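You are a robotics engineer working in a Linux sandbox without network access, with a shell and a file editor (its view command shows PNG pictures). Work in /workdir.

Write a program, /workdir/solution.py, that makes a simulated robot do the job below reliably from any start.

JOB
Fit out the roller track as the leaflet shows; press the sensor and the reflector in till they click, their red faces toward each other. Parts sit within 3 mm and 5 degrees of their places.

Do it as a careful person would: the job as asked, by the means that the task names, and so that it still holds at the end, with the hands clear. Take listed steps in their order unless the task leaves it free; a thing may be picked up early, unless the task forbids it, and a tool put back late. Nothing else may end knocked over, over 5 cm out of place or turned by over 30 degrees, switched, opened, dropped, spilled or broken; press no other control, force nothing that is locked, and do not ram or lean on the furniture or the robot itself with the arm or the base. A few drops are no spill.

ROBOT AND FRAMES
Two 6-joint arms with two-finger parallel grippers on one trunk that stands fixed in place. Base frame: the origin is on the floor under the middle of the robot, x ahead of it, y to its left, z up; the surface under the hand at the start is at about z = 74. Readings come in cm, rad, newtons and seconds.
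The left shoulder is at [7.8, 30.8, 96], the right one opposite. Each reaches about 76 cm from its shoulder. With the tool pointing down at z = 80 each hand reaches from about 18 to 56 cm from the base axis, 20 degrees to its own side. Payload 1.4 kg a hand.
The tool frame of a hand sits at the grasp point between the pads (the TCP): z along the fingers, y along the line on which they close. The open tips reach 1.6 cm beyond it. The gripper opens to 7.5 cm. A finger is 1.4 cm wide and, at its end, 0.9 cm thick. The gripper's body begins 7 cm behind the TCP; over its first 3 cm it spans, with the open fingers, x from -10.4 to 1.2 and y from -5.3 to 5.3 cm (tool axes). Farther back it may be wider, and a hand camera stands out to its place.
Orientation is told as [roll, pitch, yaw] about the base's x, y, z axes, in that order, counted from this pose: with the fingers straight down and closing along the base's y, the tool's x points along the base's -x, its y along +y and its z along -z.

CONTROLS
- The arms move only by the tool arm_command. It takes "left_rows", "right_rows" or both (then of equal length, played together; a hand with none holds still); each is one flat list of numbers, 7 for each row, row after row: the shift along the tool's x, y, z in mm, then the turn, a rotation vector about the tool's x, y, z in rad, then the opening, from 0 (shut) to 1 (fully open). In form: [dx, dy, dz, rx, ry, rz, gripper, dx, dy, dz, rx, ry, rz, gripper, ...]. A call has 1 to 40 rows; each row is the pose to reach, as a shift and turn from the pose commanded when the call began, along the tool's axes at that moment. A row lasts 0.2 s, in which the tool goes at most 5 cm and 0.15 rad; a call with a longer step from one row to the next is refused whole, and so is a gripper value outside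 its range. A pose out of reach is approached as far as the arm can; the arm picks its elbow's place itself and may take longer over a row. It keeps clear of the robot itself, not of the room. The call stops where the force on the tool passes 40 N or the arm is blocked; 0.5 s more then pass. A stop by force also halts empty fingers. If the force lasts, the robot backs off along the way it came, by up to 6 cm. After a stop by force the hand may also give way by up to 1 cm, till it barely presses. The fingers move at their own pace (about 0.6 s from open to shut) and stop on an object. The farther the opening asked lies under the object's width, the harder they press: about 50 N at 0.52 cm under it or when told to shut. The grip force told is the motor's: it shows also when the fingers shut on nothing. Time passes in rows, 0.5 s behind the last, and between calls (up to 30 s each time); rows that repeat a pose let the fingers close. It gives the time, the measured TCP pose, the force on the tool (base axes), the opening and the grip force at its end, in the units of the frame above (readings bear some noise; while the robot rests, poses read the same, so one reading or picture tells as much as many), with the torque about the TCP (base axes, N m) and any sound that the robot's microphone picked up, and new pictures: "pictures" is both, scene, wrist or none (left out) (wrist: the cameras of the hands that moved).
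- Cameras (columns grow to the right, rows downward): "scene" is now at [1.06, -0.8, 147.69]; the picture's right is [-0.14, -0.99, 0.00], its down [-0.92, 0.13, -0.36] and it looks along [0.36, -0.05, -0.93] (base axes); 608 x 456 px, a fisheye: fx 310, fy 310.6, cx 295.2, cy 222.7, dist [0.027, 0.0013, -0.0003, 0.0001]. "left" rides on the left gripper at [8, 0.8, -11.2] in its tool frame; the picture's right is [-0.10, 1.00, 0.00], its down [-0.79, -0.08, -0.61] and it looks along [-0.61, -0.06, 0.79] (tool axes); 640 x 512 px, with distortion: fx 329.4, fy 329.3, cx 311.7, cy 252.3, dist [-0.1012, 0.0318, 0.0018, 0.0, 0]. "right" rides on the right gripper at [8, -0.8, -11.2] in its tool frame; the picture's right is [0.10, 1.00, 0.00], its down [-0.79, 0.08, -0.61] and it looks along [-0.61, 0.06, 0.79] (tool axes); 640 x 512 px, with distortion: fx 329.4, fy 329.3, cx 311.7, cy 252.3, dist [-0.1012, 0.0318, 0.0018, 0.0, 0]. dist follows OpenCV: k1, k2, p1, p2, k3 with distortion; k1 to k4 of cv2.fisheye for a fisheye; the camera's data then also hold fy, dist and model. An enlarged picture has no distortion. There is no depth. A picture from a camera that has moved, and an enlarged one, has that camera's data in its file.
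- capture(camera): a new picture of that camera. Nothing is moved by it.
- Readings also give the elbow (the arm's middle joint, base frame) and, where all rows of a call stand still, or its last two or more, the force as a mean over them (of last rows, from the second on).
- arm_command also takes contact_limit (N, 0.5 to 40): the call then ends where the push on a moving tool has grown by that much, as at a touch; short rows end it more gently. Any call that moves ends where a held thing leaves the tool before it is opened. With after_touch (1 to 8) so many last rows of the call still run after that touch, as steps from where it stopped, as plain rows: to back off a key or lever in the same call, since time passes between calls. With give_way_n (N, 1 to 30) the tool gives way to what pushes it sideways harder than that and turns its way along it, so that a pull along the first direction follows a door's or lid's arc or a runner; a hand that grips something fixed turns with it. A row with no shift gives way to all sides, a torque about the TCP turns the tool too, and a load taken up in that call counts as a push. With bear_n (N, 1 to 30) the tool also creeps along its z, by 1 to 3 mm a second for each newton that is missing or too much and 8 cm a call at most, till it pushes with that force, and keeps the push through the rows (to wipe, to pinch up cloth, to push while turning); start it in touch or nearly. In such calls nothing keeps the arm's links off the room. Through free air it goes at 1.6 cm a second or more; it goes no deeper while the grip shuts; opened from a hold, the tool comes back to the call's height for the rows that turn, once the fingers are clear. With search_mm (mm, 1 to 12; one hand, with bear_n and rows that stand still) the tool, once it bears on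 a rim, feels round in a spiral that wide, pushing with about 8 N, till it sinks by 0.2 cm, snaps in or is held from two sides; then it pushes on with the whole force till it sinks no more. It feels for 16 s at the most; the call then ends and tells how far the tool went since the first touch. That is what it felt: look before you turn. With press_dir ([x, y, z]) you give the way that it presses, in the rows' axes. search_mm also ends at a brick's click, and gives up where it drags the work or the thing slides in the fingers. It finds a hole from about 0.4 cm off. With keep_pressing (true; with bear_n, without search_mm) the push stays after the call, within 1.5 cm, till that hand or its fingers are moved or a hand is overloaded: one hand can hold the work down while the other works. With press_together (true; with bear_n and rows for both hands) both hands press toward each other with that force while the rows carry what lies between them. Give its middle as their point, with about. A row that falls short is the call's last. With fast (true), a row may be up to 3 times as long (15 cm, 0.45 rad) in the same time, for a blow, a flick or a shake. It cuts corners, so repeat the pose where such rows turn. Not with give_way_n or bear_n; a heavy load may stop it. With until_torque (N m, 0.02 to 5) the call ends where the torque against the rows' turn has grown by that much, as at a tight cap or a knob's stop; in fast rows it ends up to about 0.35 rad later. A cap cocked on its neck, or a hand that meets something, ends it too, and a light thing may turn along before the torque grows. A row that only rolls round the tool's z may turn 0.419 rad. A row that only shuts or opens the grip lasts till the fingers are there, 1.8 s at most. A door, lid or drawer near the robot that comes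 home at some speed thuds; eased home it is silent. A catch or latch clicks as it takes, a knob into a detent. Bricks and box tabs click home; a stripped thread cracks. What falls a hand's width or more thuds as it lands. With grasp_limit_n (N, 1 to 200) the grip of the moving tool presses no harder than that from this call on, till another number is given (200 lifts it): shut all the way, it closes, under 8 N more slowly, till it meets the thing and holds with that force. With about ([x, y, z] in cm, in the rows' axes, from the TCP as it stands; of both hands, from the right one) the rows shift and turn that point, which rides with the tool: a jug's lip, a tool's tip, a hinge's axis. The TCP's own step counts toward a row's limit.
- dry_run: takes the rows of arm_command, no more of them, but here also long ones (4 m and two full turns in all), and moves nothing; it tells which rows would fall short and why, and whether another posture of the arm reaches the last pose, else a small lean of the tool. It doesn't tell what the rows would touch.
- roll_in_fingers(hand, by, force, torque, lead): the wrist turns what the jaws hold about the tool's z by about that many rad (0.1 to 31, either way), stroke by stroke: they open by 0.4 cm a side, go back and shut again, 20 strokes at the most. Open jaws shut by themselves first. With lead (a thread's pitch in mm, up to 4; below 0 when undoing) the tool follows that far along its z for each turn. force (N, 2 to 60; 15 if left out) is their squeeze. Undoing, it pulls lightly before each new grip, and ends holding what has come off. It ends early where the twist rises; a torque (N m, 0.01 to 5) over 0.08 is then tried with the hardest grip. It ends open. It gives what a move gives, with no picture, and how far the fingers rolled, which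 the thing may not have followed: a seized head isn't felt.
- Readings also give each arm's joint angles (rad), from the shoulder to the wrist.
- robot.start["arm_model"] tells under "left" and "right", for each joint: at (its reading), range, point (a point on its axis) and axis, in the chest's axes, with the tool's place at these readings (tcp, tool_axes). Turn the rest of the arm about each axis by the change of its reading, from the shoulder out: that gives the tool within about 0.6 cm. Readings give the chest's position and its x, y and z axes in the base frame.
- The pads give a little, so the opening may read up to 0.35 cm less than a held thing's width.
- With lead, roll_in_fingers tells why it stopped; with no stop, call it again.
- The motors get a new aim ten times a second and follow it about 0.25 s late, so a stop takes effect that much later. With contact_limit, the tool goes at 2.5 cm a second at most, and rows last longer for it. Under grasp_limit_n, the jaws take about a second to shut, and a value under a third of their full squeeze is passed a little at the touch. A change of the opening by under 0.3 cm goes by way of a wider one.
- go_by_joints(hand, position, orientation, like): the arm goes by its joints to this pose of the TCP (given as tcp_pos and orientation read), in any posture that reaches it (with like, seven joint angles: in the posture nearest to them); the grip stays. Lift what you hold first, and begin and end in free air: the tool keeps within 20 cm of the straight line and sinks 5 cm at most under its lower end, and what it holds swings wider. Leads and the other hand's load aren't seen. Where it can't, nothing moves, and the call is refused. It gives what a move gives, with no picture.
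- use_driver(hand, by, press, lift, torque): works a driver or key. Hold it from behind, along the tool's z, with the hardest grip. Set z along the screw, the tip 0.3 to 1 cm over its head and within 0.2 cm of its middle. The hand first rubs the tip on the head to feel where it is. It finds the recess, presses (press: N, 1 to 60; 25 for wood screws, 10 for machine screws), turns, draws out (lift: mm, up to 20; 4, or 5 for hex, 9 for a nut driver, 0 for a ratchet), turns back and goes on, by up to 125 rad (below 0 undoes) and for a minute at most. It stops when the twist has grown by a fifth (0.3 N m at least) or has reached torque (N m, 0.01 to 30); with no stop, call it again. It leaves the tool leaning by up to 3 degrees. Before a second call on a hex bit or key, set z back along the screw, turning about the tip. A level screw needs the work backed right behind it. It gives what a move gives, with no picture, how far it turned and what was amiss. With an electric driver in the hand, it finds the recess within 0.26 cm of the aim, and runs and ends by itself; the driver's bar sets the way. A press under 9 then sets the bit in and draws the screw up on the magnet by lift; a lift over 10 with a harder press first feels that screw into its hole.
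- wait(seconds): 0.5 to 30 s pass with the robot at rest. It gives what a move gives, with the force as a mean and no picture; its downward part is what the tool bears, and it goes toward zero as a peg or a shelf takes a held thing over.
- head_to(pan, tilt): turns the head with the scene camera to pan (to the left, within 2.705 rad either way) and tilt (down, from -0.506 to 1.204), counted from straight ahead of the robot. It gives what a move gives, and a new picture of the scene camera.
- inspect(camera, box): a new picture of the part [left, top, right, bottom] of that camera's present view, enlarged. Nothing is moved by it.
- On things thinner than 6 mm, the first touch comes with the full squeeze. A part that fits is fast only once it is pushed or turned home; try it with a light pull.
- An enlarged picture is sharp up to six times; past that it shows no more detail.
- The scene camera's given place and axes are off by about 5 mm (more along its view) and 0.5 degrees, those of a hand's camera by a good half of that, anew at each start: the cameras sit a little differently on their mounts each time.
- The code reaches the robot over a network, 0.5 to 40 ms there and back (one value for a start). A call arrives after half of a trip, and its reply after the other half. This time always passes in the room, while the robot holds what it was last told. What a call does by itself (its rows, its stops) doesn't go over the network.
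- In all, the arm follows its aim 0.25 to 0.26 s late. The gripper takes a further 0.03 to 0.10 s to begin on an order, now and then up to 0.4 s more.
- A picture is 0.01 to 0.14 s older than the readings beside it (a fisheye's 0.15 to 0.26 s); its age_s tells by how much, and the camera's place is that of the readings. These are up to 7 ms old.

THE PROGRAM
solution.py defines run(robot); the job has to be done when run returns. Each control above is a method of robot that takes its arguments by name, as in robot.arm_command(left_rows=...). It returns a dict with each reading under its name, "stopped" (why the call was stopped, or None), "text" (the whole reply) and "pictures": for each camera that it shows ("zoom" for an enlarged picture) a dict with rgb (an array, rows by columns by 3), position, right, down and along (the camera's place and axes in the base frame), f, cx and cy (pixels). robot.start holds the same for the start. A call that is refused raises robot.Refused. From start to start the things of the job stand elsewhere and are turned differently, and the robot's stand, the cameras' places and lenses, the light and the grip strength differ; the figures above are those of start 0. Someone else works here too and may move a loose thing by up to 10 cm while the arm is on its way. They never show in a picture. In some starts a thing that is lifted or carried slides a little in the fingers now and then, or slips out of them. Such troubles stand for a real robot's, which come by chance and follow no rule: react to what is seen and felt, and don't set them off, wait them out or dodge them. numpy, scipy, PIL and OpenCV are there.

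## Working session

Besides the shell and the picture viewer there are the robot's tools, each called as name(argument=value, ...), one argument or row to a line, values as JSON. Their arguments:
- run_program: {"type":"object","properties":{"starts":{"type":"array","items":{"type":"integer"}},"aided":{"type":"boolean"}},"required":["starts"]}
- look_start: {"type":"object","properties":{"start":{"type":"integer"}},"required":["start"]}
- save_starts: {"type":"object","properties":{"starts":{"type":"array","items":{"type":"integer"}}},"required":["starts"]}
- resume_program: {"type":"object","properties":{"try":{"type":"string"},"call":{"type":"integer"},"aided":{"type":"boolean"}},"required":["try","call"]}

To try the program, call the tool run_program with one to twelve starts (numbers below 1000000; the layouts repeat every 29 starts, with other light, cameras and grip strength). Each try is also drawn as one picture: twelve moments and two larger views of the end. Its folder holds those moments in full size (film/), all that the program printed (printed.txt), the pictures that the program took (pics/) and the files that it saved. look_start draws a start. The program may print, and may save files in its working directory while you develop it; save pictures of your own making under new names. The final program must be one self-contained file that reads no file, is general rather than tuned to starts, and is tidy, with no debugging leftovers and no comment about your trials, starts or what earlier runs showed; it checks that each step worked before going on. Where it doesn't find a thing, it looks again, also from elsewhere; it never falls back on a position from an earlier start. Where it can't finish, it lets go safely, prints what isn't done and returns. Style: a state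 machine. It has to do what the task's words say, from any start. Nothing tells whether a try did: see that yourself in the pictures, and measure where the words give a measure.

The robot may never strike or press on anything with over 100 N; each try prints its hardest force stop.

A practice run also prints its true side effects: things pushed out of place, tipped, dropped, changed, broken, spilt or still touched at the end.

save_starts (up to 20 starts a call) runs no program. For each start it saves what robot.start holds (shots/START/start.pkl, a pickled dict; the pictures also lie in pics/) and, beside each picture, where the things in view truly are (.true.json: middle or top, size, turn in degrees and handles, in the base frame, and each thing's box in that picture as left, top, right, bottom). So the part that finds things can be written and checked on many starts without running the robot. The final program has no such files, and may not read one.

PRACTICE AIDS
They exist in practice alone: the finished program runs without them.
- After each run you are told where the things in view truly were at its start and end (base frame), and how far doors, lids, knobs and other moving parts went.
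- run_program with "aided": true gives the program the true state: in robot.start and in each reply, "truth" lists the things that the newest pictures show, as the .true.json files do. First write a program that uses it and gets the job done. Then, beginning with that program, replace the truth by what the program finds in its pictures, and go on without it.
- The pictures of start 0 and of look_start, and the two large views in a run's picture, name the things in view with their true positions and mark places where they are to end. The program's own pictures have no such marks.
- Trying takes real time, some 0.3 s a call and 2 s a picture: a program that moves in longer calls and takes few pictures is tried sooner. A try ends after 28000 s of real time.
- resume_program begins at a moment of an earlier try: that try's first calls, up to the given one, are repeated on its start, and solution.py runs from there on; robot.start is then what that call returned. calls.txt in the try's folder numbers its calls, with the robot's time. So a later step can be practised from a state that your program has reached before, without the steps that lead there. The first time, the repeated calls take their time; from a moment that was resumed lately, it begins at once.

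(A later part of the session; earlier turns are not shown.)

```bash
cd /workdir && cat src/70_job.py
```

```text
# ----------------------------------------------------------------------------------- the job

HEAD_POSES = [(0.0, 1.0), (0.15, 0.9), (-0.15, 1.1)]
LOOKOUTS = [(8.5, 9), (8.5, -8), (10, -43), (-2.5, 8), (-2.5, -8), (-7, -28), (18, -28), (-7, 30), (18, 32), (5, 46), (-11, 0)]
SURE = 0.29
PROBES = [0.0, 0.0, 0.15, -0.15, 0.0, 0.3, -0.3]
ALONG_PADS = np.array([1, 0, 1, 0, 1, 0])


class GiveUp(Exception):
    """The job cannot be finished."""


class Job:
    """The state machine. Every state is a method that returns the next state."""

    def __init__(self, robot):
        self.robot, self.head = robot, Head(robot)
        self.arms = [Arm(robot, side) for side in ("left", "right")]
        self.bench = self.planner = self.move = None
        self.hints, self.ghosts, self.fallen = [], [], set()
        self.setbacks = collections.Counter()

    def setback(self, what, most):
        """Count a thing that went wrong, and give up if it keeps happening."""
        self.setbacks[what] += 1
        if self.setbacks[what] > most:
            raise GiveUp(what)
        print(f"Setback: {what}.")
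        LOG.text("SETBACK", what)  # DEV

    def allow(self, what, most):
        """Tells whether a precaution may be taken once more."""
        self.setbacks[what] += 1
        LOG.text("PRECAUTION", what)  # DEV
        return self.setbacks[what] <= most

    # ---- moving

    def carried(self, arm):
        return [] if arm.held is None else [self.move.part]

    def route(self, arm, joints):
        """Move an arm through free air to a posture. Tells whether it got there."""
        carried = self.carried(arm)
        load = place(arm.held, carried[0].kind.cloud[::3]) if carried else np.zeros((0, 3))
        legs = plan_route(arm, joints, self.bench.relief(*carried), load)
        return legs is not None and all(arm.play(arm.path(leg, 0.7 if carried else 1.0)) for leg in legs)

    def park(self, arm):
        """Fold an arm away. Tells whether it is out of the way."""
        return np.abs(arm.joints - arm.PARKED).max() < 0.2 or self.route(arm, arm.PARKED) or self.route(arm, arm.PARKED)

    def travel(self, arm, tool):
        """Bring a hand to a pose, with the other arm out of the way. Tells whether it got there."""
        if not all(self.park(other) for other in self.arms if other is not arm):
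            raise GiveUp("an arm cannot get out of the other's way")
        arm.trim = np.eye(4)
        joints, room = arm.solve(tool)
        return room > 0 and self.route(arm, joints)

    def tool_at_target(self):
        """The tool's pose that brings the held part to its target. A roller need not be spun for it.

        The camera judges worst how the part sits along the pads, so later attempts probe along them.
        """
        move, arm, frame = self.move, self.move.arm, self.move.target
        if move.part.kind.rolls:
            here = arm.tool @ arm.held
            frame = pose(frame[:3, 3], Rotation.align_vectors([frame[:3, 0]], [here[:3, 0]])[0].as_matrix() @ here[:3, :3])
        return pose(PROBES[move.attempts % len(PROBES)] * np.cross(Z, arm.tool[:3, 1])) @ frame @ inverse(arm.held)

    # ---- seeing

    def look(self, arm, touching=False):
        """A view from the hand. The arm finds its own place from the fixtures in it, or else from the seated parts."""
        carried, doubt = self.carried(arm), levered(1.5 * arm.doubt(), -arm.tool[:3, 3])
        for landmarks in (FIXTURES, self.bench.landmarks()):
            view = arm.look()
            if not arm.sightings:
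                arm.find_mount(view)
            view.block([arm.hand()] + [(arm.tool @ arm.held, part.kind.shape.solids) for part in carried] + self.bench.things(*carried))
            found = fit_widely(view, landmarks, np.eye(4), doubt, *((4000, 5) if len(arm.sightings) < 4 else (600, 2)))
            LOG.fit("locate", view, landmarks, found)  # DEV
            view.anchored = found.edges > 0.42 and found.share > 0.04
            if view.anchored or found.share < 0.01:
                break
        if view.anchored:
            tool = inverse(found.pose) @ arm.tool
            if not touching:
                arm.learn(tool, levered(found.covariance, tool[:3, 3]))
            arm.anchor(tool)
            view.camera = arm.tool @ arm.mount
        return view

    def look_at(self, point, *details):
        """The arm that has gone to look at a point and its view, or twice None."""
        arm, tool = self.planner.viewpoint(point, *details)
        if arm:
            arm.opening = FULL_OPENING
        return (arm, self.look(arm)) if arm and self.travel(arm, tool) else (None, None)

    def measure(self, arm, view, part, seat=None, tries=2400):
        """Fit a part where it is believed to lie, or in a seat."""
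        view.block([arm.hand()] + self.bench.blockers(part))
        beliefs = [(seat, spread(0.08, 0.5))] if seat is not None else []
        beliefs += self.bench.beliefs(part, view.eye)
        extra = 0 if view.anchored else levered(arm.doubt(), part.pose[:3, 3] - arm.tool[:3, 3])
        found = fit_part(view, part.kind, [(frame, doubt + extra) for frame, doubt in beliefs], tries)
        LOG.fit("part " + part.kind.name, view, part.kind.shape, found)  # DEV
        return found

    def measure_held(self, touching=False):
        """See how the part sits in the hand, and the hand over the track. Tells whether both showed."""
        move, arm, kind = self.move, self.move.arm, self.move.part.kind
        view = self.look(arm, touching).block([arm.hand()] + self.bench.blockers(move.part))
        firm, slid = spread([0.25, 0.06, 0.2], [0.8, 1.5, 0.8], arm.tool[:3, :3]), spread([0.7, 0.1, 0.5], [2, 11, 2], arm.tool[:3, :3])
        beliefs = [(arm.tool @ held, levered(doubt, arm.tool[:3, :3] @ held[:3, 3])) for held, doubt in ((move.gripped, firm), (arm.held, slid))]
        found = fit_part(view, kind, beliefs, 3600)
        LOG.fit("held " + kind.name, view, kind.shape, found)  # DEV
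        if found.merit > SURE:
            arm.held = inverse(arm.tool) @ found.pose
            if kind.offset(found.pose, kind.settled(beliefs[0][0])) > 0.5:
                move.gripped = arm.held
        return found.merit > SURE and (view.anchored or move.seat is None)

    def take_in(self, view):
        """Add the missing parts that a view shows. What only may be one is noted for a closer look."""
        for thorough in (False, True):
            self.bench.explain(view)
            kinds = [kind for kind in KINDS if self.bench.missing(kind) and not (thorough and kind in self.fallen)]
            found = [part for kind in kinds for part in self.bench.find(view, kind, thorough or kind in self.fallen)]
            for part in found:
                part.merit *= 0.7 ** sum(ghost.kind is part.kind and part.kind.offset(part.pose, ghost.pose) < 0.8 for ghost in self.ghosts)
            for part in distinct(found, 0.16):
                if self.bench.missing(part.kind) and not any(part.overlaps(other) for other in self.bench.parts):
                    if part.merit > SURE * (1.25 if thorough or part.kind in self.fallen else 1):
                        self.bench.parts.append(part)
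                    else:
                        self.hints.append(part.middle)
        LOG.parts("survey", view, self.bench.parts)  # DEV

    def lose(self, part, what, most):
        """Forget a part that is not where it should be, and go to find it."""
        self.bench.parts.remove(part)
        self.hints = [part.middle]
        self.fallen.add(part.kind)
        self.setback(f"the {part.kind.name} {what}", most)
        return self.survey

    # ---- states: getting to know the bench

    def find_track(self):
        for arm in self.arms:
            arm.play(arm.path([arm.aim, arm.PARKED]))
        for pan, tilt in HEAD_POSES:
            self.head.base = np.eye(4)
            track = self.head.find_track(self.head.point(pan, tilt))
            leaflet = None if track is None else self.head.find_leaflet()
            if leaflet is not None:
                self.bench = Bench(leaflet)
                self.planner = Planner(self.bench, self.arms)
                for arm in self.arms:
                    arm.base = inverse(track)
                return self.survey
        raise GiveUp("the track and its leaflet were not found")

    def survey(self):
        """Find the loose parts with the head's camera."""
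        for arm in self.arms:
            self.park(arm)
        self.hints += [part.middle for part in self.bench.loose()]
        self.bench.parts[:] = [part for part in self.bench.parts if part.seat is not None]
        self.head.point(*HEAD_POSES[0])
        self.take_in(self.head.overview(self.bench.things()).block(self.bench.blockers()))
        return self.calibrate

    def calibrate(self):
        for arm in self.arms:
            toward = np.clip(arm.shoulder[1], -20, 20) / 20
            for x, y, z, yaw, pitch in ((-2, 12, 18, 0, 8), (-1, -6, 15, 45, 20), (0, 22, 15, -50, 0), (-3, 4, 14, -70, 12), (-4, 0, 20, 0, 15)):
                if len(arm.sightings) < 4:
                    at = np.array([x, y * toward, z])
                    heading = np.arctan2(*(at - arm.shoulder)[1::-1])
                    axes = turn(Z * heading) @ turn(-Y * pitch * DEG) @ turn(Z * yaw * toward * DEG) @ TOOL_DOWN
                    if self.travel(arm, pose(at, axes)):
                        view = self.look(arm)
                        arm.tint = view.measure_tint(arm.tint) if view.anchored and not yaw else arm.tint
            if len(arm.sightings) < 2:
                raise GiveUp(f"the {arm.side} hand's camera does not find the track")
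        return self.look_around

    def look_around(self):
        """Look with the hands' cameras for the parts that the head did not see."""
        lookouts, seen = [np.array([x, y, 1.5]) for x, y in LOOKOUTS], []
        while any(map(self.bench.missing, KINDS)) and lookouts and len(seen) < 18:
            point = self.hints.pop(0) if self.hints else lookouts.pop(0)
            if not any(np.linalg.norm(point - other) < 2.5 for other in seen + [part.middle for part in self.bench.loose()]):
                seen.append(point)
                arm, view = self.look_at(point)
                if arm:
                    self.take_in(view.block([arm.hand()] + self.bench.blockers()))
        self.hints = []
        return self.choose

    def tell_face(self):
        """Find out which side of the reflector is the red one."""
        part = self.bench.loose(REFLECTOR)[0]
        if not self.allow("look at the reflector", 8):
            raise GiveUp("the reflector's red face does not show")
        if self.setbacks["look at the reflector"] == 4 and (move := self.planner.aside(part)):
            self.move = move
            return self.approach
        arm, view = self.look_at(part.middle + 0.4 * part.pose[:3, 2], part, part.pose[:3, 0])
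        if arm:
            found = self.measure(arm, view, part)
            if found.merit < SURE / 2:
                return self.lose(part, "is not where it was seen", 4)
            part.pose = part.kind.settled(found.pose)
            part.tell_face(view)
        return self.choose

    # ---- states: moving one part

    def choose(self):
        kind = next((kind for kind in KINDS if self.bench.open_places(kind)), None)
        kind = next((kind for kind in KINDS if self.bench.open_places(kind) and kind not in LOG.skip), None)  # DEV
        if kind is None:
            return self.verify
        if not self.bench.loose(kind):
            self.setback(f"a {kind.name} is missing", 1)
            return self.survey
        self.move = self.planner.next_move(kind)
        if self.move is None:
            self.setback(f"no {kind.name} can be gripped", 1)
            return self.survey
        if self.move.seat is not None and not self.move.part.face_known:
            return self.tell_face
        if not self.allow("moves", 45):
            raise GiveUp("too many moves were needed")
        LOG.move(self.move)  # DEV
        return self.approach

    def approach(self):
        """Hover over the part and see whether it and its neighbours lie as they did."""
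        move, arm, part = self.move, self.move.arm, self.move.part
        arm.opening = move.width + 2 * move.gap
        if not any(self.travel(arm, move.over_source(height)) for height in (7, 5, 3.5)):
            self.planner.failed.append(move.over_source(0))
            self.setback(f"the hand does not get to the {part.kind.name}", 5)
            return self.choose
        view = self.look(arm)
        if not self.aim_at_part(view):
            return self.seek
        for other in self.bench.loose():
            if other is not part and np.linalg.norm(other.middle - part.middle) < 12 + other.kind.radius:
                found = self.measure(arm, view, other, tries=600)
                if found.merit > 1.3 * SURE and found.share > 0.7 and view.anchored:
                    other.pose = other.kind.settled(found.pose)
                elif found.merit < 0.1 and found.share > 0.8 and self.allow("survey for a neighbour", 3):
                    return self.survey
        tools = (part.pose @ move.turn @ move.grip)[None]
        cost, room = grip_costs(arm, tools, np.array([move.width]), self.bench.relief(part), 1.0)
        if (np.isinf(cost[0]) or room[0] < min(move.gap, 0.5)) and self.allow(("new grip", part), 1):
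            return self.choose
        move.gap = room[0] or move.gap
        return self.grasp

    def aim_at_part(self, view):
        """Set the move's source by a view from close by. Tells whether the part is there."""
        move, part = self.move, self.move.part
        found = self.measure(move.arm, view, part)
        if found.merit < SURE * 0.7 ** self.setbacks["seek", part]:
            return False
        move.source = part.kind.settled(found.pose) @ move.turn
        if view.anchored or part.kind.offset(found.pose, part.pose) > 1:
            part.pose = part.kind.settled(found.pose)
            self.bench.rest(part, view.eye)
        return True

    def seek(self):
        """The part does not show from over it. See from another side whether it is there."""
        part = self.move.part
        arm, view = self.look_at(part.middle, part) if self.allow(("seek", part), 2) else (None, None)
        if arm and (found := self.measure(arm, view, part)).merit > 1.3 * SURE:
            part.pose = part.kind.settled(found.pose)
            self.planner.failed.append(self.move.over_source(0))
            return self.choose
        self.ghosts.append(part)
        return self.lose(part, "is not where it was seen", 6)

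    def grasp(self):
        move, arm, part = self.move, self.move.arm, self.move.part
        arm.opening = move.width + 2 * move.gap
        arm.glide(move.over_source(3.0), 0.8)
        before = move.source
        if not self.aim_at_part(self.look(arm)):
            return self.seek
        if part.kind.offset(move.source, part.kind.settled(before)) > 0.8 and self.allow("look again", 6):
            return self.choose
        tool = move.over_source(0)
        arm.lower(move.over_source(1.2), 0.6, move.way)
        arm.lower(tool, 0.3, move.way)
        LOG.note("at grip", gap(tool, arm.tool))  # DEV
        if gap(tool, arm.tool)[2] > -0.3:
            arm.set_opening(0)
            if abs(arm.reading("width") + 0.12 - move.width) < 0.35:
                planned = inverse(move.grip)
                arm.held = move.gripped = nudged(planned, gap(inverse(arm.tool) @ move.source, planned) * ALONG_PADS)
                part.seat = None
                return self.carry
            arm.set_opening(move.width + 2 * move.gap)
        arm.shift(np.r_[4.5 * move.way, 0, 0, 0])
        self.planner.failed.append(tool)
        self.setback(f"the grip on the {part.kind.name} missed", 6)
        return self.choose

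    def carry(self):
        move, arm = self.move, self.move.arm
        arm.glide(raised(arm.tool, 2.5), 0.4)
        if not any(self.travel(arm, raised(move.target @ inverse(arm.held), max(move.entry, 0.5) + height)) for height in (2.0, 1.2, 0.5)):
            raise GiveUp(f"there is no way to carry the {move.part.kind.name}")
        return self.align

    def align(self):
        """Bring the part to just above where it goes in."""
        move, arm = self.move, self.move.arm
        for height, stride in ((0.9, 0.45), (0.1, 0.2)):
            if not self.measure_held():
                self.setback(f"the {move.part.kind.name} is hard to see in the hand", 8)
            over = raised(self.tool_at_target(), move.entry + height)
            LOG.note("align", gap(over, arm.tool))  # DEV
            if gap(over, arm.tool)[2] > -2 * stride:
                arm.glide(raised(over, 2.5 * stride), 0.3)
            arm.lower(over, stride)
        LOG.note("at entry", gap(over, arm.tool))  # DEV
        return self.insert if move.entry else self.set_down

    def set_down(self):
        self.move.arm.lower(raised(self.tool_at_target(), -0.25), 0.2)
        return self.release

    def insert(self):
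        """Lower the part. If it lands on the rim, rub it round there lightly."""
        move, arm, kind = self.move, self.move.arm, self.move.part.kind
        tool, arm.heard = self.tool_at_target(), ""
        for radius in (None, 0.35, 0.55):
            if radius and gap(tool, arm.tool)[2] < -0.3 and "snap" not in arm.heard:
                arm.rise(-arm.lag()[2] - 0.3, 0.3)
                arm.wiggle(radius)
            arm.lower(tool, 0.3)
            LOG.note("inserted", gap(tool, arm.tool))  # DEV
        if "snap" in arm.heard:
            return self.release
        arm.lower(raised(tool, -0.25), 0.3)
        seen = self.measure_held(touching=True)
        LOG.note("seen", gap(move.target, arm.tool @ arm.held))  # DEV
        if kind.offset(arm.tool @ arm.held, move.target) < 0.6 * move.entry or (not seen and gap(tool, arm.tool)[2] > -0.3):
            return self.press if kind.clicks and move.seat is not None else self.release
        return self.back_out

    def press(self):
        """Push harder step by step, till the part clicks."""
        arm = self.move.arm
        for stage in range(7):
            if "snap" in arm.heard:
                return self.release
            if stage == 4:
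                arm.wiggle(0.15, turns=2)
            arm.rise(-0.6, 0.15)
        pressed = arm.tool
        arm.rise(-arm.lag()[2] + 1.4, 0.3)
        LOG.note("pulled", gap(arm.tool, pressed))  # DEV
        fast = "snap" in arm.heard or gap(arm.tool, pressed)[2] < 0.7
        return self.release if fast else self.back_out

    def back_out(self):
        move, arm = self.move, self.move.arm
        height = move.entry + 1.8 + gap(move.target, arm.tool @ arm.held)[2]
        arm.shift(np.r_[-arm.lag()[:2] * 0.7, height - arm.lag()[2], 0, 0, 0], 0.4)
        move.attempts += 1
        self.setback(f"the {move.part.kind.name} did not go in", 16)
        return self.align

    def release(self):
        move, arm, part = self.move, self.move.arm, self.move.part
        arm.shift(-0.8 * arm.lag(), 0.3)
        part.pose, arm.held = part.kind.settled(move.target), None
        arm.set_opening(move.width + 2 * move.release_gap)
        arm.glide(raised(arm.tool, 5.5), 0.45)
        return self.check

    def check(self):
        """See whether the part has stayed where it was put."""
        move, arm, part = self.move, self.move.arm, self.move.part
        view = self.look(arm)
        expected = part.pose if move.entry else None
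        found = self.measure(arm, view, part, expected)
        if found.merit < SURE:
            arm, view = self.look_at(part.middle, part)
            found = self.measure(arm, view, part, expected) if arm else found
        fast = part.kind.clicks and move.seat is not None
        if found.merit < SURE and not fast:
            return self.lose(part, "is not where it was put", 4)
        LOG.note("placed", gap(part.pose, part.kind.settled(found.pose)))  # DEV
        if move.seat is not None and (fast or part.kind.offset(found.pose, move.seat) < 0.5):
            part.pose, part.seat = move.seat, move.seat
            return self.choose
        if view.anchored:
            part.pose = part.kind.settled(found.pose)
        if move.seat is not None:
            self.setback(f"the {part.kind.name} does not sit right", 6)
        return self.choose

    def recover(self):
        self.move.part.pose = pose(np.r_[self.move.arm.tool[:2, 3], 3.0])
        return self.lose(self.move.part, "slipped out of the fingers", 4)

    # ---- states: ending

    def verify(self):
        """With the hands clear, see that everything still sits in its place."""
        for arm in self.arms:
            self.park(arm)
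        self.head.point(*HEAD_POSES[0])
        overview = self.head.overview(self.bench.things())
        for part in [part for part in self.bench.parts if part.seat is not None and not part.kind.clicks]:
            found = fit(overview.block(self.bench.blockers(part)), part.kind.shape, part.pose, spread(0.15, 1.5), (4, 3, 2, 2))
            LOG.fit("verify " + part.kind.name, overview, part.kind.shape, found)  # DEV
            if found.merit < 0.2 or part.kind.offset(found.pose, part.seat) > 0.5:
                arm, view = self.look_at(part.middle, part)
                if arm and self.measure(arm, view, part, part.seat).merit < 0.1:
                    return self.lose(part, "has left its place", 2)
        return self.finish

    def give_up(self):
        """Put a held part back where it was taken from."""
        for arm in self.arms:
            if arm.held is not None:
                tool, arm.trim = self.move.source @ inverse(arm.held), np.eye(4)
                if not self.travel(arm, raised(tool, 2.0)):
                    tool = raised(arm.tool, -arm.tool[2, 3])
                arm.lower(tool, 0.6)
                arm.held = None
                arm.set_opening(self.move.width + 2 * self.move.gap)
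                arm.rise(5.0)
        return self.finish

    def finish(self):
        if self.bench:
            for arm in self.arms:
                self.park(arm)
        counts = [(len(self.bench.open_places(kind) if self.bench else kind.places), kind.name) for kind in KINDS]
        undone = ", ".join(f"{count} x {name}" for count, name in counts if count)
        print(f"Not fitted: {undone}." if undone else "The roller track is fitted out.")

    def work(self, state):
        while state:
            LOG.state(self, state)  # DEV
            try:
                state = state()
            except Dropped:
                state = self.finish if state == self.give_up else self.recover
            except (GiveUp, self.robot.Refused) as reason:
                print(f"Giving up: {reason}.")
                LOG.text("GIVE UP", reason)  # DEV
                state = None if state == self.finish else self.finish if state == self.give_up else self.give_up


def run(robot):
    job = Job(robot)
    job.work(job.find_track)
```

```bash
cd /workdir && cat src/60_plan.py
```

```text
# ---------------------------------------------------------------------------------- planning

# How far each finger stands off a part, the margins asked beside and under it, and the cost.
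ROOMS = ((0.12, 0.1, 0.0, 9.0), (0.25, 0.2, 0.17, 3.0), (0.5, 0.2, 0.17, 1.5), (0.8, 0.2, 0.17, 0.3), (1.3, 0.2, 0.17, 0.0))
DETOUR = 4.0


def posture_costs(arm, tools, relief):
    """What it costs to have the hand's body at each pose; infinite where it cannot be."""
    costs = np.full(len(tools), np.inf)
    live = (tools[:, 2, 2] < -0.4) & (np.linalg.norm(tools[:, :2, 3] - arm.shoulder[:2], axis=1) < 75)
    live[live] = relief.clearance(tools[live], BODY_POINTS, 0.5) > 0.3
    if live.any():
        room = np.minimum(arm.solve(tools[live])[1], arm.solve(raised(tools[live], 3.0))[1])
        crowding = sum(ramp(relief.clearance(tools[live], BODY_POINTS, margin), margin + 0.5, 0) for margin in (1.0, 2.0))
        costs[live] = np.where(room > 0.02, 5 * ramp(room, 0.4, 0.03) ** 2 + 1.5 * crowding, np.inf)
    return costs


def grip_costs(arm, tools, widths, relief, weight):
    """What it costs to have the fingers round a part at each pose, and how far they may stand off."""
    costs, gaps = np.full(len(tools), np.inf), np.zeros(len(tools))
    for width in np.unique(widths):
        free = widths == width
        for room, beside, under, cost in ROOMS:
            free[free] = relief.clearance(tools[free], finger_points(width + 2 * room), beside) > under
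            costs[free], gaps[free] = weight * cost, room
        free, fins = (widths == width) & (gaps > 0), finger_points(width + 1.0)
        costs[free] += 1.5 * (relief.clearance(tools[free], fins[fins[:, 2] < 0], 0.5) < 0.4)
        costs[free] += 1.8 * ramp(relief.clearance(tools[free], fins, 0.5), 0.4, 0.1)
    costs[gaps > 0] += posture_costs(arm, tools[gaps > 0], relief)
    return costs, gaps


class Move:
    """One arm takes a part from `source` to `target`; these are poses of the part.

    `grip` is the tool's pose in the part's frame, `seat` the place in the track, if it goes to one.
    `entry` is how deep it goes into a seat or a berth.
    """

    def __init__(self, arm, part, cost, pick, gap, target, release_gap, goal):
        self.arm, self.part, self.cost, kind = arm, part, cost, part.kind
        self.turn, self.grip, self.width = kind.turns[pick[0]], kind.grips[pick[1]], kind.widths[pick[1]]
        self.source, self.gap, self.target, self.release_gap = part.pose @ self.turn, gap, target, release_gap
        self.seat = goal if among(goal, kind.places) else None
        self.entry = kind.entry if among(goal, kind.places + list(kind.berths)) else 0.0
        self.gripped, self.attempts = None, 0

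    @property
    def way(self):
        """The side from which the hand comes."""
        return self.source[:3, 2] if self.part.kind.rolls else Z

    def over_source(self, height):
        return pose(self.way * height) @ self.source @ self.grip


def among(frame, frames):
    return any(frame is other for other in frames)


def cheapest(moves):
    return min((move for move in moves if move), key=lambda move: move.cost, default=None)


class Planner:
    """Decides which part goes where next, by which arm and in which grip."""

    def __init__(self, bench, arms):
        self.bench, self.arms, self.failed, self.sights = bench, arms, [], []

    def move(self, arm, part, start, goals, relief, bound=np.inf):
        """The arm's easiest move of a part to one of the goals (pairs of cost and pose), if under the bound."""
        kind, best = part.kind, None
        ends = (np.array([frame for _, frame in goals])[:, None] @ kind.twins).reshape(-1, 4, 4)
        extras = np.repeat([cost for cost, _ in goals], len(kind.twins))
        weight = 1.0 if kind.clicks and not among(goals[0][1], kind.places) else 0.4
        for batch in np.split(kind.picks, [n for n in (200, 600, 1600, 4000, 9000) if n < len(kind.picks)]):
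            turns, grips = batch.T
            if kind.pick_costs[turns[0], grips[0]] + extras.min() >= bound:
                break
            tools = start @ kind.turns[turns] @ kind.grips[grips]
            costs, gaps = grip_costs(arm, tools, kind.widths[grips], relief, 1.0)
            costs += kind.pick_costs[turns, grips]
            for tool in self.failed:
                costs += 4 * (np.linalg.norm(gap(tool, tools) * (1, 1, 1, 6, 6, 6), axis=1) < 1.5)
            order = np.argsort(costs)[:np.sum(costs + extras.min() < bound)]
            order = order[np.sort(np.unique(grips[order], return_index=True)[1])][:max(16, 600 // len(ends))]
            if len(order):
                tools = (ends[:, None] @ kind.grips[grips[order]]).reshape(-1, 4, 4)
                put_costs, put_gaps = grip_costs(arm, tools, np.tile(kind.widths[grips[order]], len(ends)), relief, weight)
                totals = put_costs + np.add.outer(extras, costs[order]).ravel()
                if totals.min() < bound:
                    end, pick = divmod(totals.argmin(), len(order))
                    bound, pick = totals.min(), order[pick]
                    best = Move(arm, part, bound, batch[pick], gaps[pick], ends[end], put_gaps[totals.argmin()], goals[end // len(kind.twins)][1])
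        return best

    def direct(self, parts, places, *ignored):
        """The easiest move of one of the parts to one of the places, the first place preferred."""
        goals, reliefs = list(enumerate(places)), [self.bench.relief(part, *ignored) for part in parts]
        for bound in (8.0, np.inf):
            best = None
            for (part, relief), arm in itertools.product(zip(parts, reliefs), self.arms):
                best = self.move(arm, part, part.pose, goals, relief, best.cost if best else bound) or best
            if best:
                return best
        return None

    def relay(self, parts, places):
        """A seated roller is moved on, to leave its place to one that cannot be brought so far."""
        seated = [other for other in self.bench.parts if other.kind is parts[0].kind and other.seat is not None]
        for move in sorted(filter(None, (self.direct([other], places) for other in seated)), key=lambda move: move.cost):
            if onward := self.direct(parts, [move.part.seat], move.part):
                move.cost += onward.cost + DETOUR / 2
                return move
        return None

    def grippers(self, part, *ignored):
        """The arms that can grip a part."""
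        relief = self.bench.relief(part, *ignored)
        return [arm for arm in self.arms if self.move(arm, part, part.pose, [(0, raised(part.pose, 0.0))], relief)]

    def free_spots(self, part, arm, relief):
        """Costs and poses for putting the part down on open, level bench beside the track."""
        kind, ranked = part.kind, []
        spots = lattice(span(BENCH_X[0] + 7, 26, 1.0), span(BENCH_Y[0] + 7, 50, 1.0), [0])
        spots = spots[(np.abs(spots[:, 0]) > 10) | (np.abs(spots[:, 1]) > 19.5)]
        spots[:, 2] = self.bench.fixed.under(spots)
        spots = spots[spots[:, 2] < 0.7]
        lying = max(kind.rests, key=lambda rest: rest[2] @ part.pose[2, :3])
        for rest, yaw in itertools.product([lying] + [kind.rests[0]] * (lying is not kind.rests[0]), span(0, 330, 30) * DEG):
            if yaw < np.pi or len(kind.twins) == 1:
                frames = kind.lying(turn(Z * yaw) @ rest, spots)
                points = place(frames, kind.cloud[::4])
                level = (np.abs(relief.under(points) - spots[:, 2:]).max(1) < 0.05) & (points[..., 0].min(1) > BENCH_X[0] + 2)
                crowding = np.array([relief.under(points, margin).max(1) - spots[:, 2] for margin in (0.6, 1.5, 3.0)])
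                cost = (2 * ramp(crowding[1:], 0, 2.5).sum(0) + spots[:, 2] + np.linalg.norm(spots - part.middle, axis=1) / 30
                        + ((np.linalg.norm(spots[:, :2] - arm.shoulder[:2], axis=1) - 40) / 16) ** 2 + kind.rolls * abs(np.sin(yaw)))
                cost[~level | (crowding[0] > 0.05)] = np.inf
                for rank in range(4):
                    if np.isfinite(cost.min()):
                        best = cost.argmin()
                        ranked.append((cost[best] + rank, cost[best], frames[best]))
                        cost[np.linalg.norm(spots - spots[best], axis=1) < 8] = np.inf
        return [entry[1:] for entry in sorted(ranked, key=lambda entry: entry[0])[:24]]

    def aside(self, part):
        """A move to a berth or a spot on the bench from which the part can be taken on to its place."""
        kind, relief, moves = part.kind, self.bench.relief(part), []
        later = Relief([(seat, other.shape.solids) for other in KINDS[2:KINDS.index(kind)] for seat in other.places], relief)
        places = [(0, seat) for seat in self.bench.open_places(kind) or kind.places]
        berths = [(-6.0, berth) for berth in kind.berths
                  if np.linalg.norm(gap(berth, part.pose)[:2]) > 1 and relief.clearance(berth, kind.cloud[kind.cloud[:, 2] > 0.3], 0.6) > 0]
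        for arm in self.grippers(part):
            goals = []
            for cost, frame in berths + self.free_spots(part, arm, relief):
                onward = cheapest(self.move(other, part, frame, places, later, 9.0) for other in self.arms)
                goals.append((cost + DETOUR + (onward.cost if onward else 15), frame))
            moves.append(goals and self.move(arm, part, part.pose, goals, relief))
        return cheapest(moves)

    def unblock(self, part):
        """A move that takes away what keeps the fingers from a part."""
        others = [other for other in self.bench.parts if other is not part and not (other.kind.clicks and other.seat is not None)]
        for other in sorted(others, key=lambda other: np.linalg.norm(other.middle - part.middle) - other.kind.radius)[:3]:
            if self.grippers(part, other) and (move := self.aside(other)):
                return move
        return None

    def next_move(self, kind):
        """The next move toward seating the parts of this kind. The track is cleared first."""
        places = self.bench.open_places(kind)
        inside = sorted((part for part in self.bench.loose() if part.in_track), key=lambda part: part.kind is kind)
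        parts = inside or self.bench.loose(kind)
        if len(inside) > 1 or parts[0].kind is not kind:
            move = next(filter(None, map(self.aside, inside)), None)
        else:
            move = self.direct(parts, places)
            if not move or move.cost > 9:
                move = cheapest([move, kind.rolls and self.relay(parts, places)] + [self.aside(part) for part in ([move.part] if move else parts)])
        return move or next(filter(None, map(self.unblock, parts)), None)

    def viewpoint(self, point, part=None, facing=np.zeros(3)):
        """An arm and a pose from which its camera sees a point: from above, from a new side and, if given, along a line."""
        relief, screen, options = self.bench.relief(), self.bench.relief(part), []
        earlier = np.reshape([sight for target, sight in self.sights if np.linalg.norm(target - point) < 2], (-1, 3))
        for arm in self.arms:
            heading = turn(Z * np.arctan2(*(point - arm.shoulder)[1::-1]))
            axes = [heading @ turn(-Y * lean) @ turn(Z * yaw) @ TOOL_DOWN for lean in span(-10, 40, 10) * DEG for yaw in span(-105, 105, 15) * DEG]
            tools = np.vstack([pose(point, axes) @ pose((ahead, 0, -12)) for ahead in (-2, 3, 8)])
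            sights = unit((tools @ arm.mount)[:, :3, 3] - point)
            costs = posture_costs(arm, tools, relief) - 12 * sights[:, 2] - 12 * np.abs(sights @ facing)
            rays = point + sights[:, None] * span(1.2, 14, 0.25)[:, None]
            costs += sum(5 * (screen.under(rays, margin) > rays[..., 2]).any(1) for margin in (0.1, 0.6))
            costs += 4 * ramp(sights @ earlier.T, 0.9, 1).sum(1)
            costs[relief.clearance(tools, finger_points(FULL_OPENING), 2.0) < 2.5] = np.inf
            options.append((costs.min(), arm, tools[costs.argmin()], sights[costs.argmin()]))
        cost, arm, tool, sight = min(options, key=lambda option: option[0])
        self.sights.append((point, sight))
        return (arm, tool) if np.isfinite(cost) else (None, None)


def escape(arm, joints, points, relief):
    """Postures that lead from this one up into free air, and their clearances.

    After the first bit, the way bends aside from what is tall and from the edge of the arm's reach.
    """
    steps = np.vstack([[1.5 * Z]] + [ring(rise * Z, radius, count=8) for rise in (1.5, 0) for radius in (0.8, 1.8)])
    postures, clearances = [joints], [relief.clearance(arm.tool_at(joints), points, 2.0)]
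    while clearances[-1] < 11 and len(postures) < 16:
        tools = pose(steps) @ arm.tool_at(postures[-1])
        tried, room = arm.solve(tools)
        touch, near, wide = (np.minimum(relief.clearance(tools, points, margin), 11) for margin in (0.3, 1.0, 2.0))
        merit = touch + near + wide - np.linalg.norm(steps[:, :2], axis=1) * (1.5 + 3 * (touch[0] < 2))
        merit[(room < 0.02) | (touch < min(touch[0], 0.3))] = -np.inf
        if np.isinf(merit.max()):
            break
        postures.append(tried[merit.argmax()])
        clearances.append(wide[merit.argmax()])
    return postures, np.array(clearances)


def crossings(arm, start, end):
    """Ways from one posture to another: direct, drawn in toward the shoulder, and with the arm folded."""
    direct = np.linspace(start, end, 7)
    yield list(direct)
    for pull, picks in itertools.product((3, 6, 10, 14, 19), ([0, 1, 2, 3, 4, 5, 6], [0, 0, 2, 3, 4, 6, 6])):
        tools = arm.tool_at(direct[picks])
        inward = unit((arm.shoulder - tools[:, :3, 3]) * (1, 1, 0)) * np.array([0, 0.9, 1, 1, 1, 0.9, 0])[:, None]
        postures, room = arm.solve(pose(pull * inward) @ tools)
        if room[1:-1].min() > 0.02:
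            yield list(postures)
    for folded in (0.5, 1):
        middle = direct[3].copy()
        middle[1:5] += folded * (arm.PARKED - middle)[1:5]
        yield [start, middle, end]


def plan_route(arm, goal, relief, load):
    """Legs (lists of postures) from here to the goal: up, across and down. None if there is no way.

    A load is kept low and over the bench.
    """
    points = np.vstack([finger_points(round(max(arm.opening, arm.reading("width")), 1))[::2], BODY_POINTS, load])
    routes, escapes = [], [escape(arm, joints, points, relief) for joints in (arm.aim, goal)]
    for height in (2.5, 4.5, 7.0, 10.5):
        up, down = (postures[:1 + np.argmax(np.minimum(clearances, height))] for postures, clearances in escapes)
        for across in crossings(arm, up[-1], down[-1]):
            tools = arm.tool_at(subdivided(across, 42 // (len(across) - 1)))
            if relief.clearance(tools, points, 2.0).min() > 1.8:
                cost = tools[:, 2, 3].mean() + len(load[:1]) * 10 * ramp(tools[:, 0, 3], BENCH_X[0] + 8, BENCH_X[0]).max()
                routes.append((cost, [leg for leg in (up, across, down[::-1]) if len(leg) > 1]))
                break
    return min(routes, key=lambda route: route[0])[1] if routes else None
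```

```bash
cd /workdir && cat src/40_arm.py
```

```text
# -------------------------------------------------------------------------------------- arms

FULL_OPENING = 7.5
JOINTS = [0, 1, 3, 4, 5, 6]


class Dropped(Exception):
    """The part has left the fingers."""


def subdivided(postures, count):
    return np.vstack([np.linspace(a, b, count, endpoint=False) for a, b in zip(postures, postures[1:])] + [postures[-1]])


def resampled(postures, efforts, shares):
    """The postures at these shares of the way, given the effort of each step from one to the next."""
    marks = np.r_[0, np.cumsum(efforts + 1e-9)]
    return np.stack([np.interp(shares * marks[-1], marks, column) for column in postures.T], -1)


class Chain:
    """Forward and inverse kinematics of one arm in the base frame, for many postures at once."""

    def __init__(self, start, side):
        model = start["arm_model"][side]
        chest = pose(start["chest position"], Rotation.from_matrix(np.transpose(start["chest axes"])).as_matrix())
        self.zero, self.limits = np.array(model["at"])[JOINTS], np.array(model["range"])[JOINTS].T
        self.points = place(chest, np.array(model["point"])[JOINTS])
        self.axes = unit(np.array(model["axis"])[JOINTS] @ chest[:3, :3].T)
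        self.tool = chest @ pose(model["tcp"], Rotation.from_matrix(np.transpose(model["tool_axes"])).as_matrix())

    def links(self, joints):
        """How each link lies, compared with the posture in which the model is given."""
        spins = turn(((joints - self.zero)[..., None] * self.axes).reshape(-1, 3)).reshape(joints.shape + (3, 3))
        steps = pose(self.points - (spins @ self.points[..., None])[..., 0], spins)
        return list(itertools.accumulate(np.moveaxis(steps, -3, 0), np.matmul))

    def forward(self, joints):
        return self.links(joints)[-1] @ self.tool

    def jacobian(self, joints):
        links = np.array(self.links(joints))
        axes = (links[:, :3, :3] @ self.axes[..., None])[..., 0]
        levers = (links[-1] @ self.tool)[:3, 3] - place(links, self.points[:, None])[:, 0]
        return np.c_[np.cross(axes, levers), axes].T

    def backward(self, goals):
        """Joint angles for the goals, and for each whether it is reached."""
        joints, _ = self.estimate(goals)
        return self.estimate(goals @ inverse(self.forward(joints)) @ goals)

    def estimate(self, goals):
        """The closed solution: the arm lies in an upright plane, whose points are complex numbers here."""
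        hub, normal, pitch_axis, roll_axis = self.points[0], self.axes[1], self.axes[4], self.axes[5]
        outward = np.cross(normal, Z)
        wrist = self.points[5] + roll_axis * (roll_axis @ (self.points[4] - self.points[5]))
        motion = goals @ inverse(self.tool)
        reach = place(motion, wrist[None])[..., 0, :] - hub
        swing = angle_about(Z, wrist - hub, reach)
        back = turn(-np.multiply.outer(swing, Z))
        hand, plane = back @ motion[..., :3, :3], outward + 1j * Z
        tilt = angle_about(normal, np.cross(normal, roll_axis), np.cross(normal, hand @ roll_axis))
        shoulder, elbow, joint = (self.points[1:4] - hub) @ plane
        line = (back @ reach[..., None])[..., 0] @ plane - np.exp(-1j * tilt) * ((wrist - hub) @ plane - joint) - shoulder
        upper, fore = elbow - shoulder, joint - elbow
        cosine = (np.abs(line) ** 2 - abs(upper) ** 2 - abs(fore) ** 2) / (2 * abs(upper * fore))
        bend = np.arccos(np.clip(cosine, -1, 1)) - np.angle(upper / fore)
        lift = np.angle((upper + fore * np.exp(-1j * bend)) / line)
        hand = turn(-np.multiply.outer(tilt, normal)) @ hand
        lean = angle_about(pitch_axis, roll_axis, hand @ roll_axis)
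        roll = angle_about(roll_axis, pitch_axis, turn(-np.multiply.outer(lean, pitch_axis)) @ hand @ pitch_axis)
        joints = self.zero + np.stack([swing * np.sign(self.axes[0, 2]), lift, bend, tilt - lift - bend, lean, roll], -1)
        return (joints + np.pi) % (2 * np.pi) - np.pi, np.abs(cosine) < 1


class Arm:
    """One arm with its gripper and camera, working in the world frame.

    The joints' readings are off by some degrees. These offsets, and the base's place, are
    learnt from pictures of the track. `aim` is the posture commanded, `held` the pose of the
    gripped part in the tool frame.
    """

    ERROR_SPREAD = np.r_[np.array([1.0, 1.2, 1.5, 3.5, 2.0, 2.5]) * DEG, 0.7, 0.7, 0.3, np.full(3, 0.3 * DEG)]
    PLAY = spread(0.12, 0.3)
    PARKED = np.array([-1.6, 0.05, 1.7, 1.35, np.pi / 2, 0.0])

    def __init__(self, robot, side):
        self.robot, self.side, self.chain = robot, side, Chain(robot.start, side)
        self.take_readings(robot.start)
        self.aim, self.opening, self.heard = self.joints, FULL_OPENING, ""
        self.held = None
        self.mount = inverse(self.chain.forward(self.joints)) @ camera_pose(robot.start["pictures"][side])
        self.mount_spread = levered(spread(0.3, 0.25), -self.mount[:3, 3])
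        self.base, self.trim, self.tint, self.sightings = np.eye(4), np.eye(4), (1, 1, 1), []
        self.errors, self.error_spread = np.zeros(12), np.diag(self.ERROR_SPREAD**2)

    def reading(self, name):
        return self.reply[f"{self.side}_{name}"]

    def take_readings(self, reply):
        """The joints' readings are rounded coarsely, so the angles are taken from the tool's pose."""
        self.reply = reply
        tool = pose(self.reading("tcp_pos"), Rotation.from_euler("xyz", self.reading("orientation")).as_matrix() @ TOOL_DOWN)
        self.joints = self.chain.backward(tool)[0]

    @property
    def tool(self):
        return self.tool_at(self.joints)

    @property
    def shoulder(self):
        return place(self.base, self.chain.points)[0]

    def tool_at(self, joints):
        return self.trim @ nudged(self.base, self.errors[6:]) @ self.chain.forward(joints + self.errors[:6])

    def sensitivity(self, joints):
        """How the tool's pose changes with the twelve errors."""
        tool, jacobian = self.chain.forward(joints + self.errors[:6]), self.chain.jacobian(joints + self.errors[:6])
        carried = np.eye(6)
        carried[:3, 3:] = np.cross(np.eye(3), self.base[:3, :3] @ tool[:3, 3]).T
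        return np.c_[np.kron(np.eye(2), self.base[:3, :3]) @ jacobian, carried]

    def doubt(self):
        """Covariance of the tool's present pose."""
        change = self.sensitivity(self.joints)
        return change @ self.error_spread @ change.T + self.PLAY

    def learn(self, tool, covariance):
        """Take in where the tool was seen to be at the present readings."""
        self.trim = np.eye(4)
        self.sightings.append((self.joints, tool, np.linalg.inv(covariance + self.PLAY)))
        for _ in range(3):
            firmness, pull = np.diag(self.ERROR_SPREAD**-2), -self.errors / self.ERROR_SPREAD**2
            for joints, seen, weight in self.sightings:
                change, miss = self.sensitivity(joints), gap(seen, self.tool_at(joints))
                weight = weight / (1 + miss @ weight @ miss / 30)**0.5
                firmness, pull = firmness + change.T @ weight @ change, pull + change.T @ weight @ miss
            self.error_spread = np.linalg.inv(firmness)
            self.errors = self.errors + self.error_spread @ pull

    def anchor(self, tool):
        """Make the present readings stand for this pose."""
        self.trim = tool @ inverse(self.tool) @ self.trim

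    def solve(self, tools):
        """Readings that put the tool at these poses, and how far (rad) they keep from any limit."""
        joints, reached = self.chain.backward(inverse(self.trim @ nudged(self.base, self.errors[6:])) @ tools)
        joints = joints - self.errors[:6]
        room = np.minimum(joints - self.chain.limits[0], self.chain.limits[1] - joints)
        room[..., 2] = 0.7 * (room[..., 2] - 0.36)
        return joints, np.where(reached, room.min(-1), -1.0)

    def play(self, path):
        """Run through a list of postures, one a row. Tells whether the arm got through.

        A nearly straight elbow is moved more slowly, or the hand would stray from its readings.
        """
        path = np.vstack([self.aim, path])
        efforts = np.maximum(1, np.abs(np.diff(4.0 / np.maximum(path[:, 2], 0.3) ** 2)))
        path = resampled(path, efforts, span(0, efforts.sum(), 1)[1:] / efforts.sum())
        for first in range(0, len(path), 40):
            piece = path[first:first + 40]
            steps = inverse(self.chain.forward(self.aim)) @ self.chain.forward(piece)
            rows = np.c_[10 * steps[:, :3, 3], turn_vector(steps[:, :3, :3]), np.full(len(piece), self.opening / FULL_OPENING)]
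            self.take_readings(self.robot.arm_command(**{f"{self.side}_rows": rows.ravel().tolist()}))
            LOG.call(self, piece, {})  # DEV
            self.heard += " ".join(re.findall("heard:.*", self.reply["text"]))
            halted = bool(self.reply["stopped"]) or "out of reach" in self.reply["text"]
            self.aim = self.joints if halted else piece[-1]
            if self.held is not None and self.reading("width") < 0.25:
                self.held = None
                raise Dropped
            if halted:
                return False
        return True

    def path(self, postures, pace=1.0):
        """Rows through the postures, by the joints, easing in and out."""
        fine = subdivided(postures, 24)
        tools = self.chain.forward(fine)
        steps = gap(tools[1:], tools[:-1])
        efforts = np.max([np.linalg.norm(steps[:, :3], axis=1) / 4.2, np.linalg.norm(steps[:, 3:], axis=1) / 0.125,
                          np.abs(np.diff(fine, axis=0)).max(1) / 0.15], axis=0)
        rows = np.arange(int(efforts.sum() / pace) + 3)
        speeds = np.minimum(3, np.minimum(rows, rows[::-1]) + 1)
        return resampled(fine, efforts, np.cumsum(speeds) / speeds.sum())

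    def aims(self, steps):
        """Postures that lie by these small steps (world axes) from the one commanded."""
        return self.solve(nudged(self.tool_at(self.aim), steps))[0]

    def shift(self, step, pace=0.6):
        """Move the command along a straight line, by at most `pace` a row."""
        count = int(max(np.linalg.norm(step[:3]), 12 * np.linalg.norm(step[3:])) / pace) + 1
        return self.play(self.aims(np.outer(np.arange(1, count + 1) / count, step)))

    def glide(self, tool, pace=0.6):
        return self.shift(gap(tool, self.tool), pace)

    def rise(self, height, pace=0.4):
        return self.shift(np.r_[height * Z, 0, 0, 0], pace)

    def lag(self):
        """The step from where the tool is to where it is told to be."""
        return gap(self.tool_at(self.aim), self.tool)

    def lower(self, tool, stride=0.25, way=Z):
        """Go down to a pose by short steps, each of which also mends the sideways error.

        The joints stick and slip, so this is more exact than corrections at rest.
        Tells whether the tool got there or is held up.
        """
        for _ in range(30):
            miss = gap(tool, self.tool)
            ahead = -miss[:3] @ way
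            if ahead < 0.12:
                return True
            step = 0.6 * miss
            step[:3] += way * (0.6 * ahead - min(ahead, stride))
            if self.lag()[:3] @ way < -0.75 or not self.shift(step, stride / 5):
                break
        return False

    def wiggle(self, radius, turns=5):
        """Circle round in a widening spiral and back to the middle."""
        share = np.arange(1, 7 * turns + 5) / (7 * turns)
        angles, radii = 2 * np.pi * turns * share, radius * np.interp(share, [0, 1, share[-1]], [0.2, 1, 0])
        return self.play(self.aims(np.c_[radii * np.cos(angles), radii * np.sin(angles), np.zeros((len(share), 4))]))

    def set_opening(self, width):
        self.opening = float(np.clip(width, 0, FULL_OPENING))
        self.play([self.aim] * 4)

    def look(self):
        picture = self.robot.capture(camera=self.side)["pictures"][self.side]
        return View(picture, self.tool @ self.mount, self.tint)

    def hand(self):
        """The gripper, as something that blocks the sight."""
        return self.tool, finger_solids(self.reading("width")) + [PALM]

    def find_mount(self, view):
        """Refine the camera's place on the gripper from the outline of the open fingers."""
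        fingers = Shape(finger_solids(self.reading("width"), 3), step=0.15)
        view.camera = self.mount
        view.nearness = view.void.copy()
        view.nearness[int(view.centre[1] + 0.2 * view.f):] = 9
        found = fit_widely(view, fingers, np.eye(4), self.mount_spread)
        if found.edges > 0.3:
            self.mount = inverse(found.pose) @ self.mount
            self.mount_spread = found.covariance + spread(0.03, 0.05)
        LOG.fit("mount", view, fingers, found)  # DEV
        view.camera = self.tool @ self.mount
```

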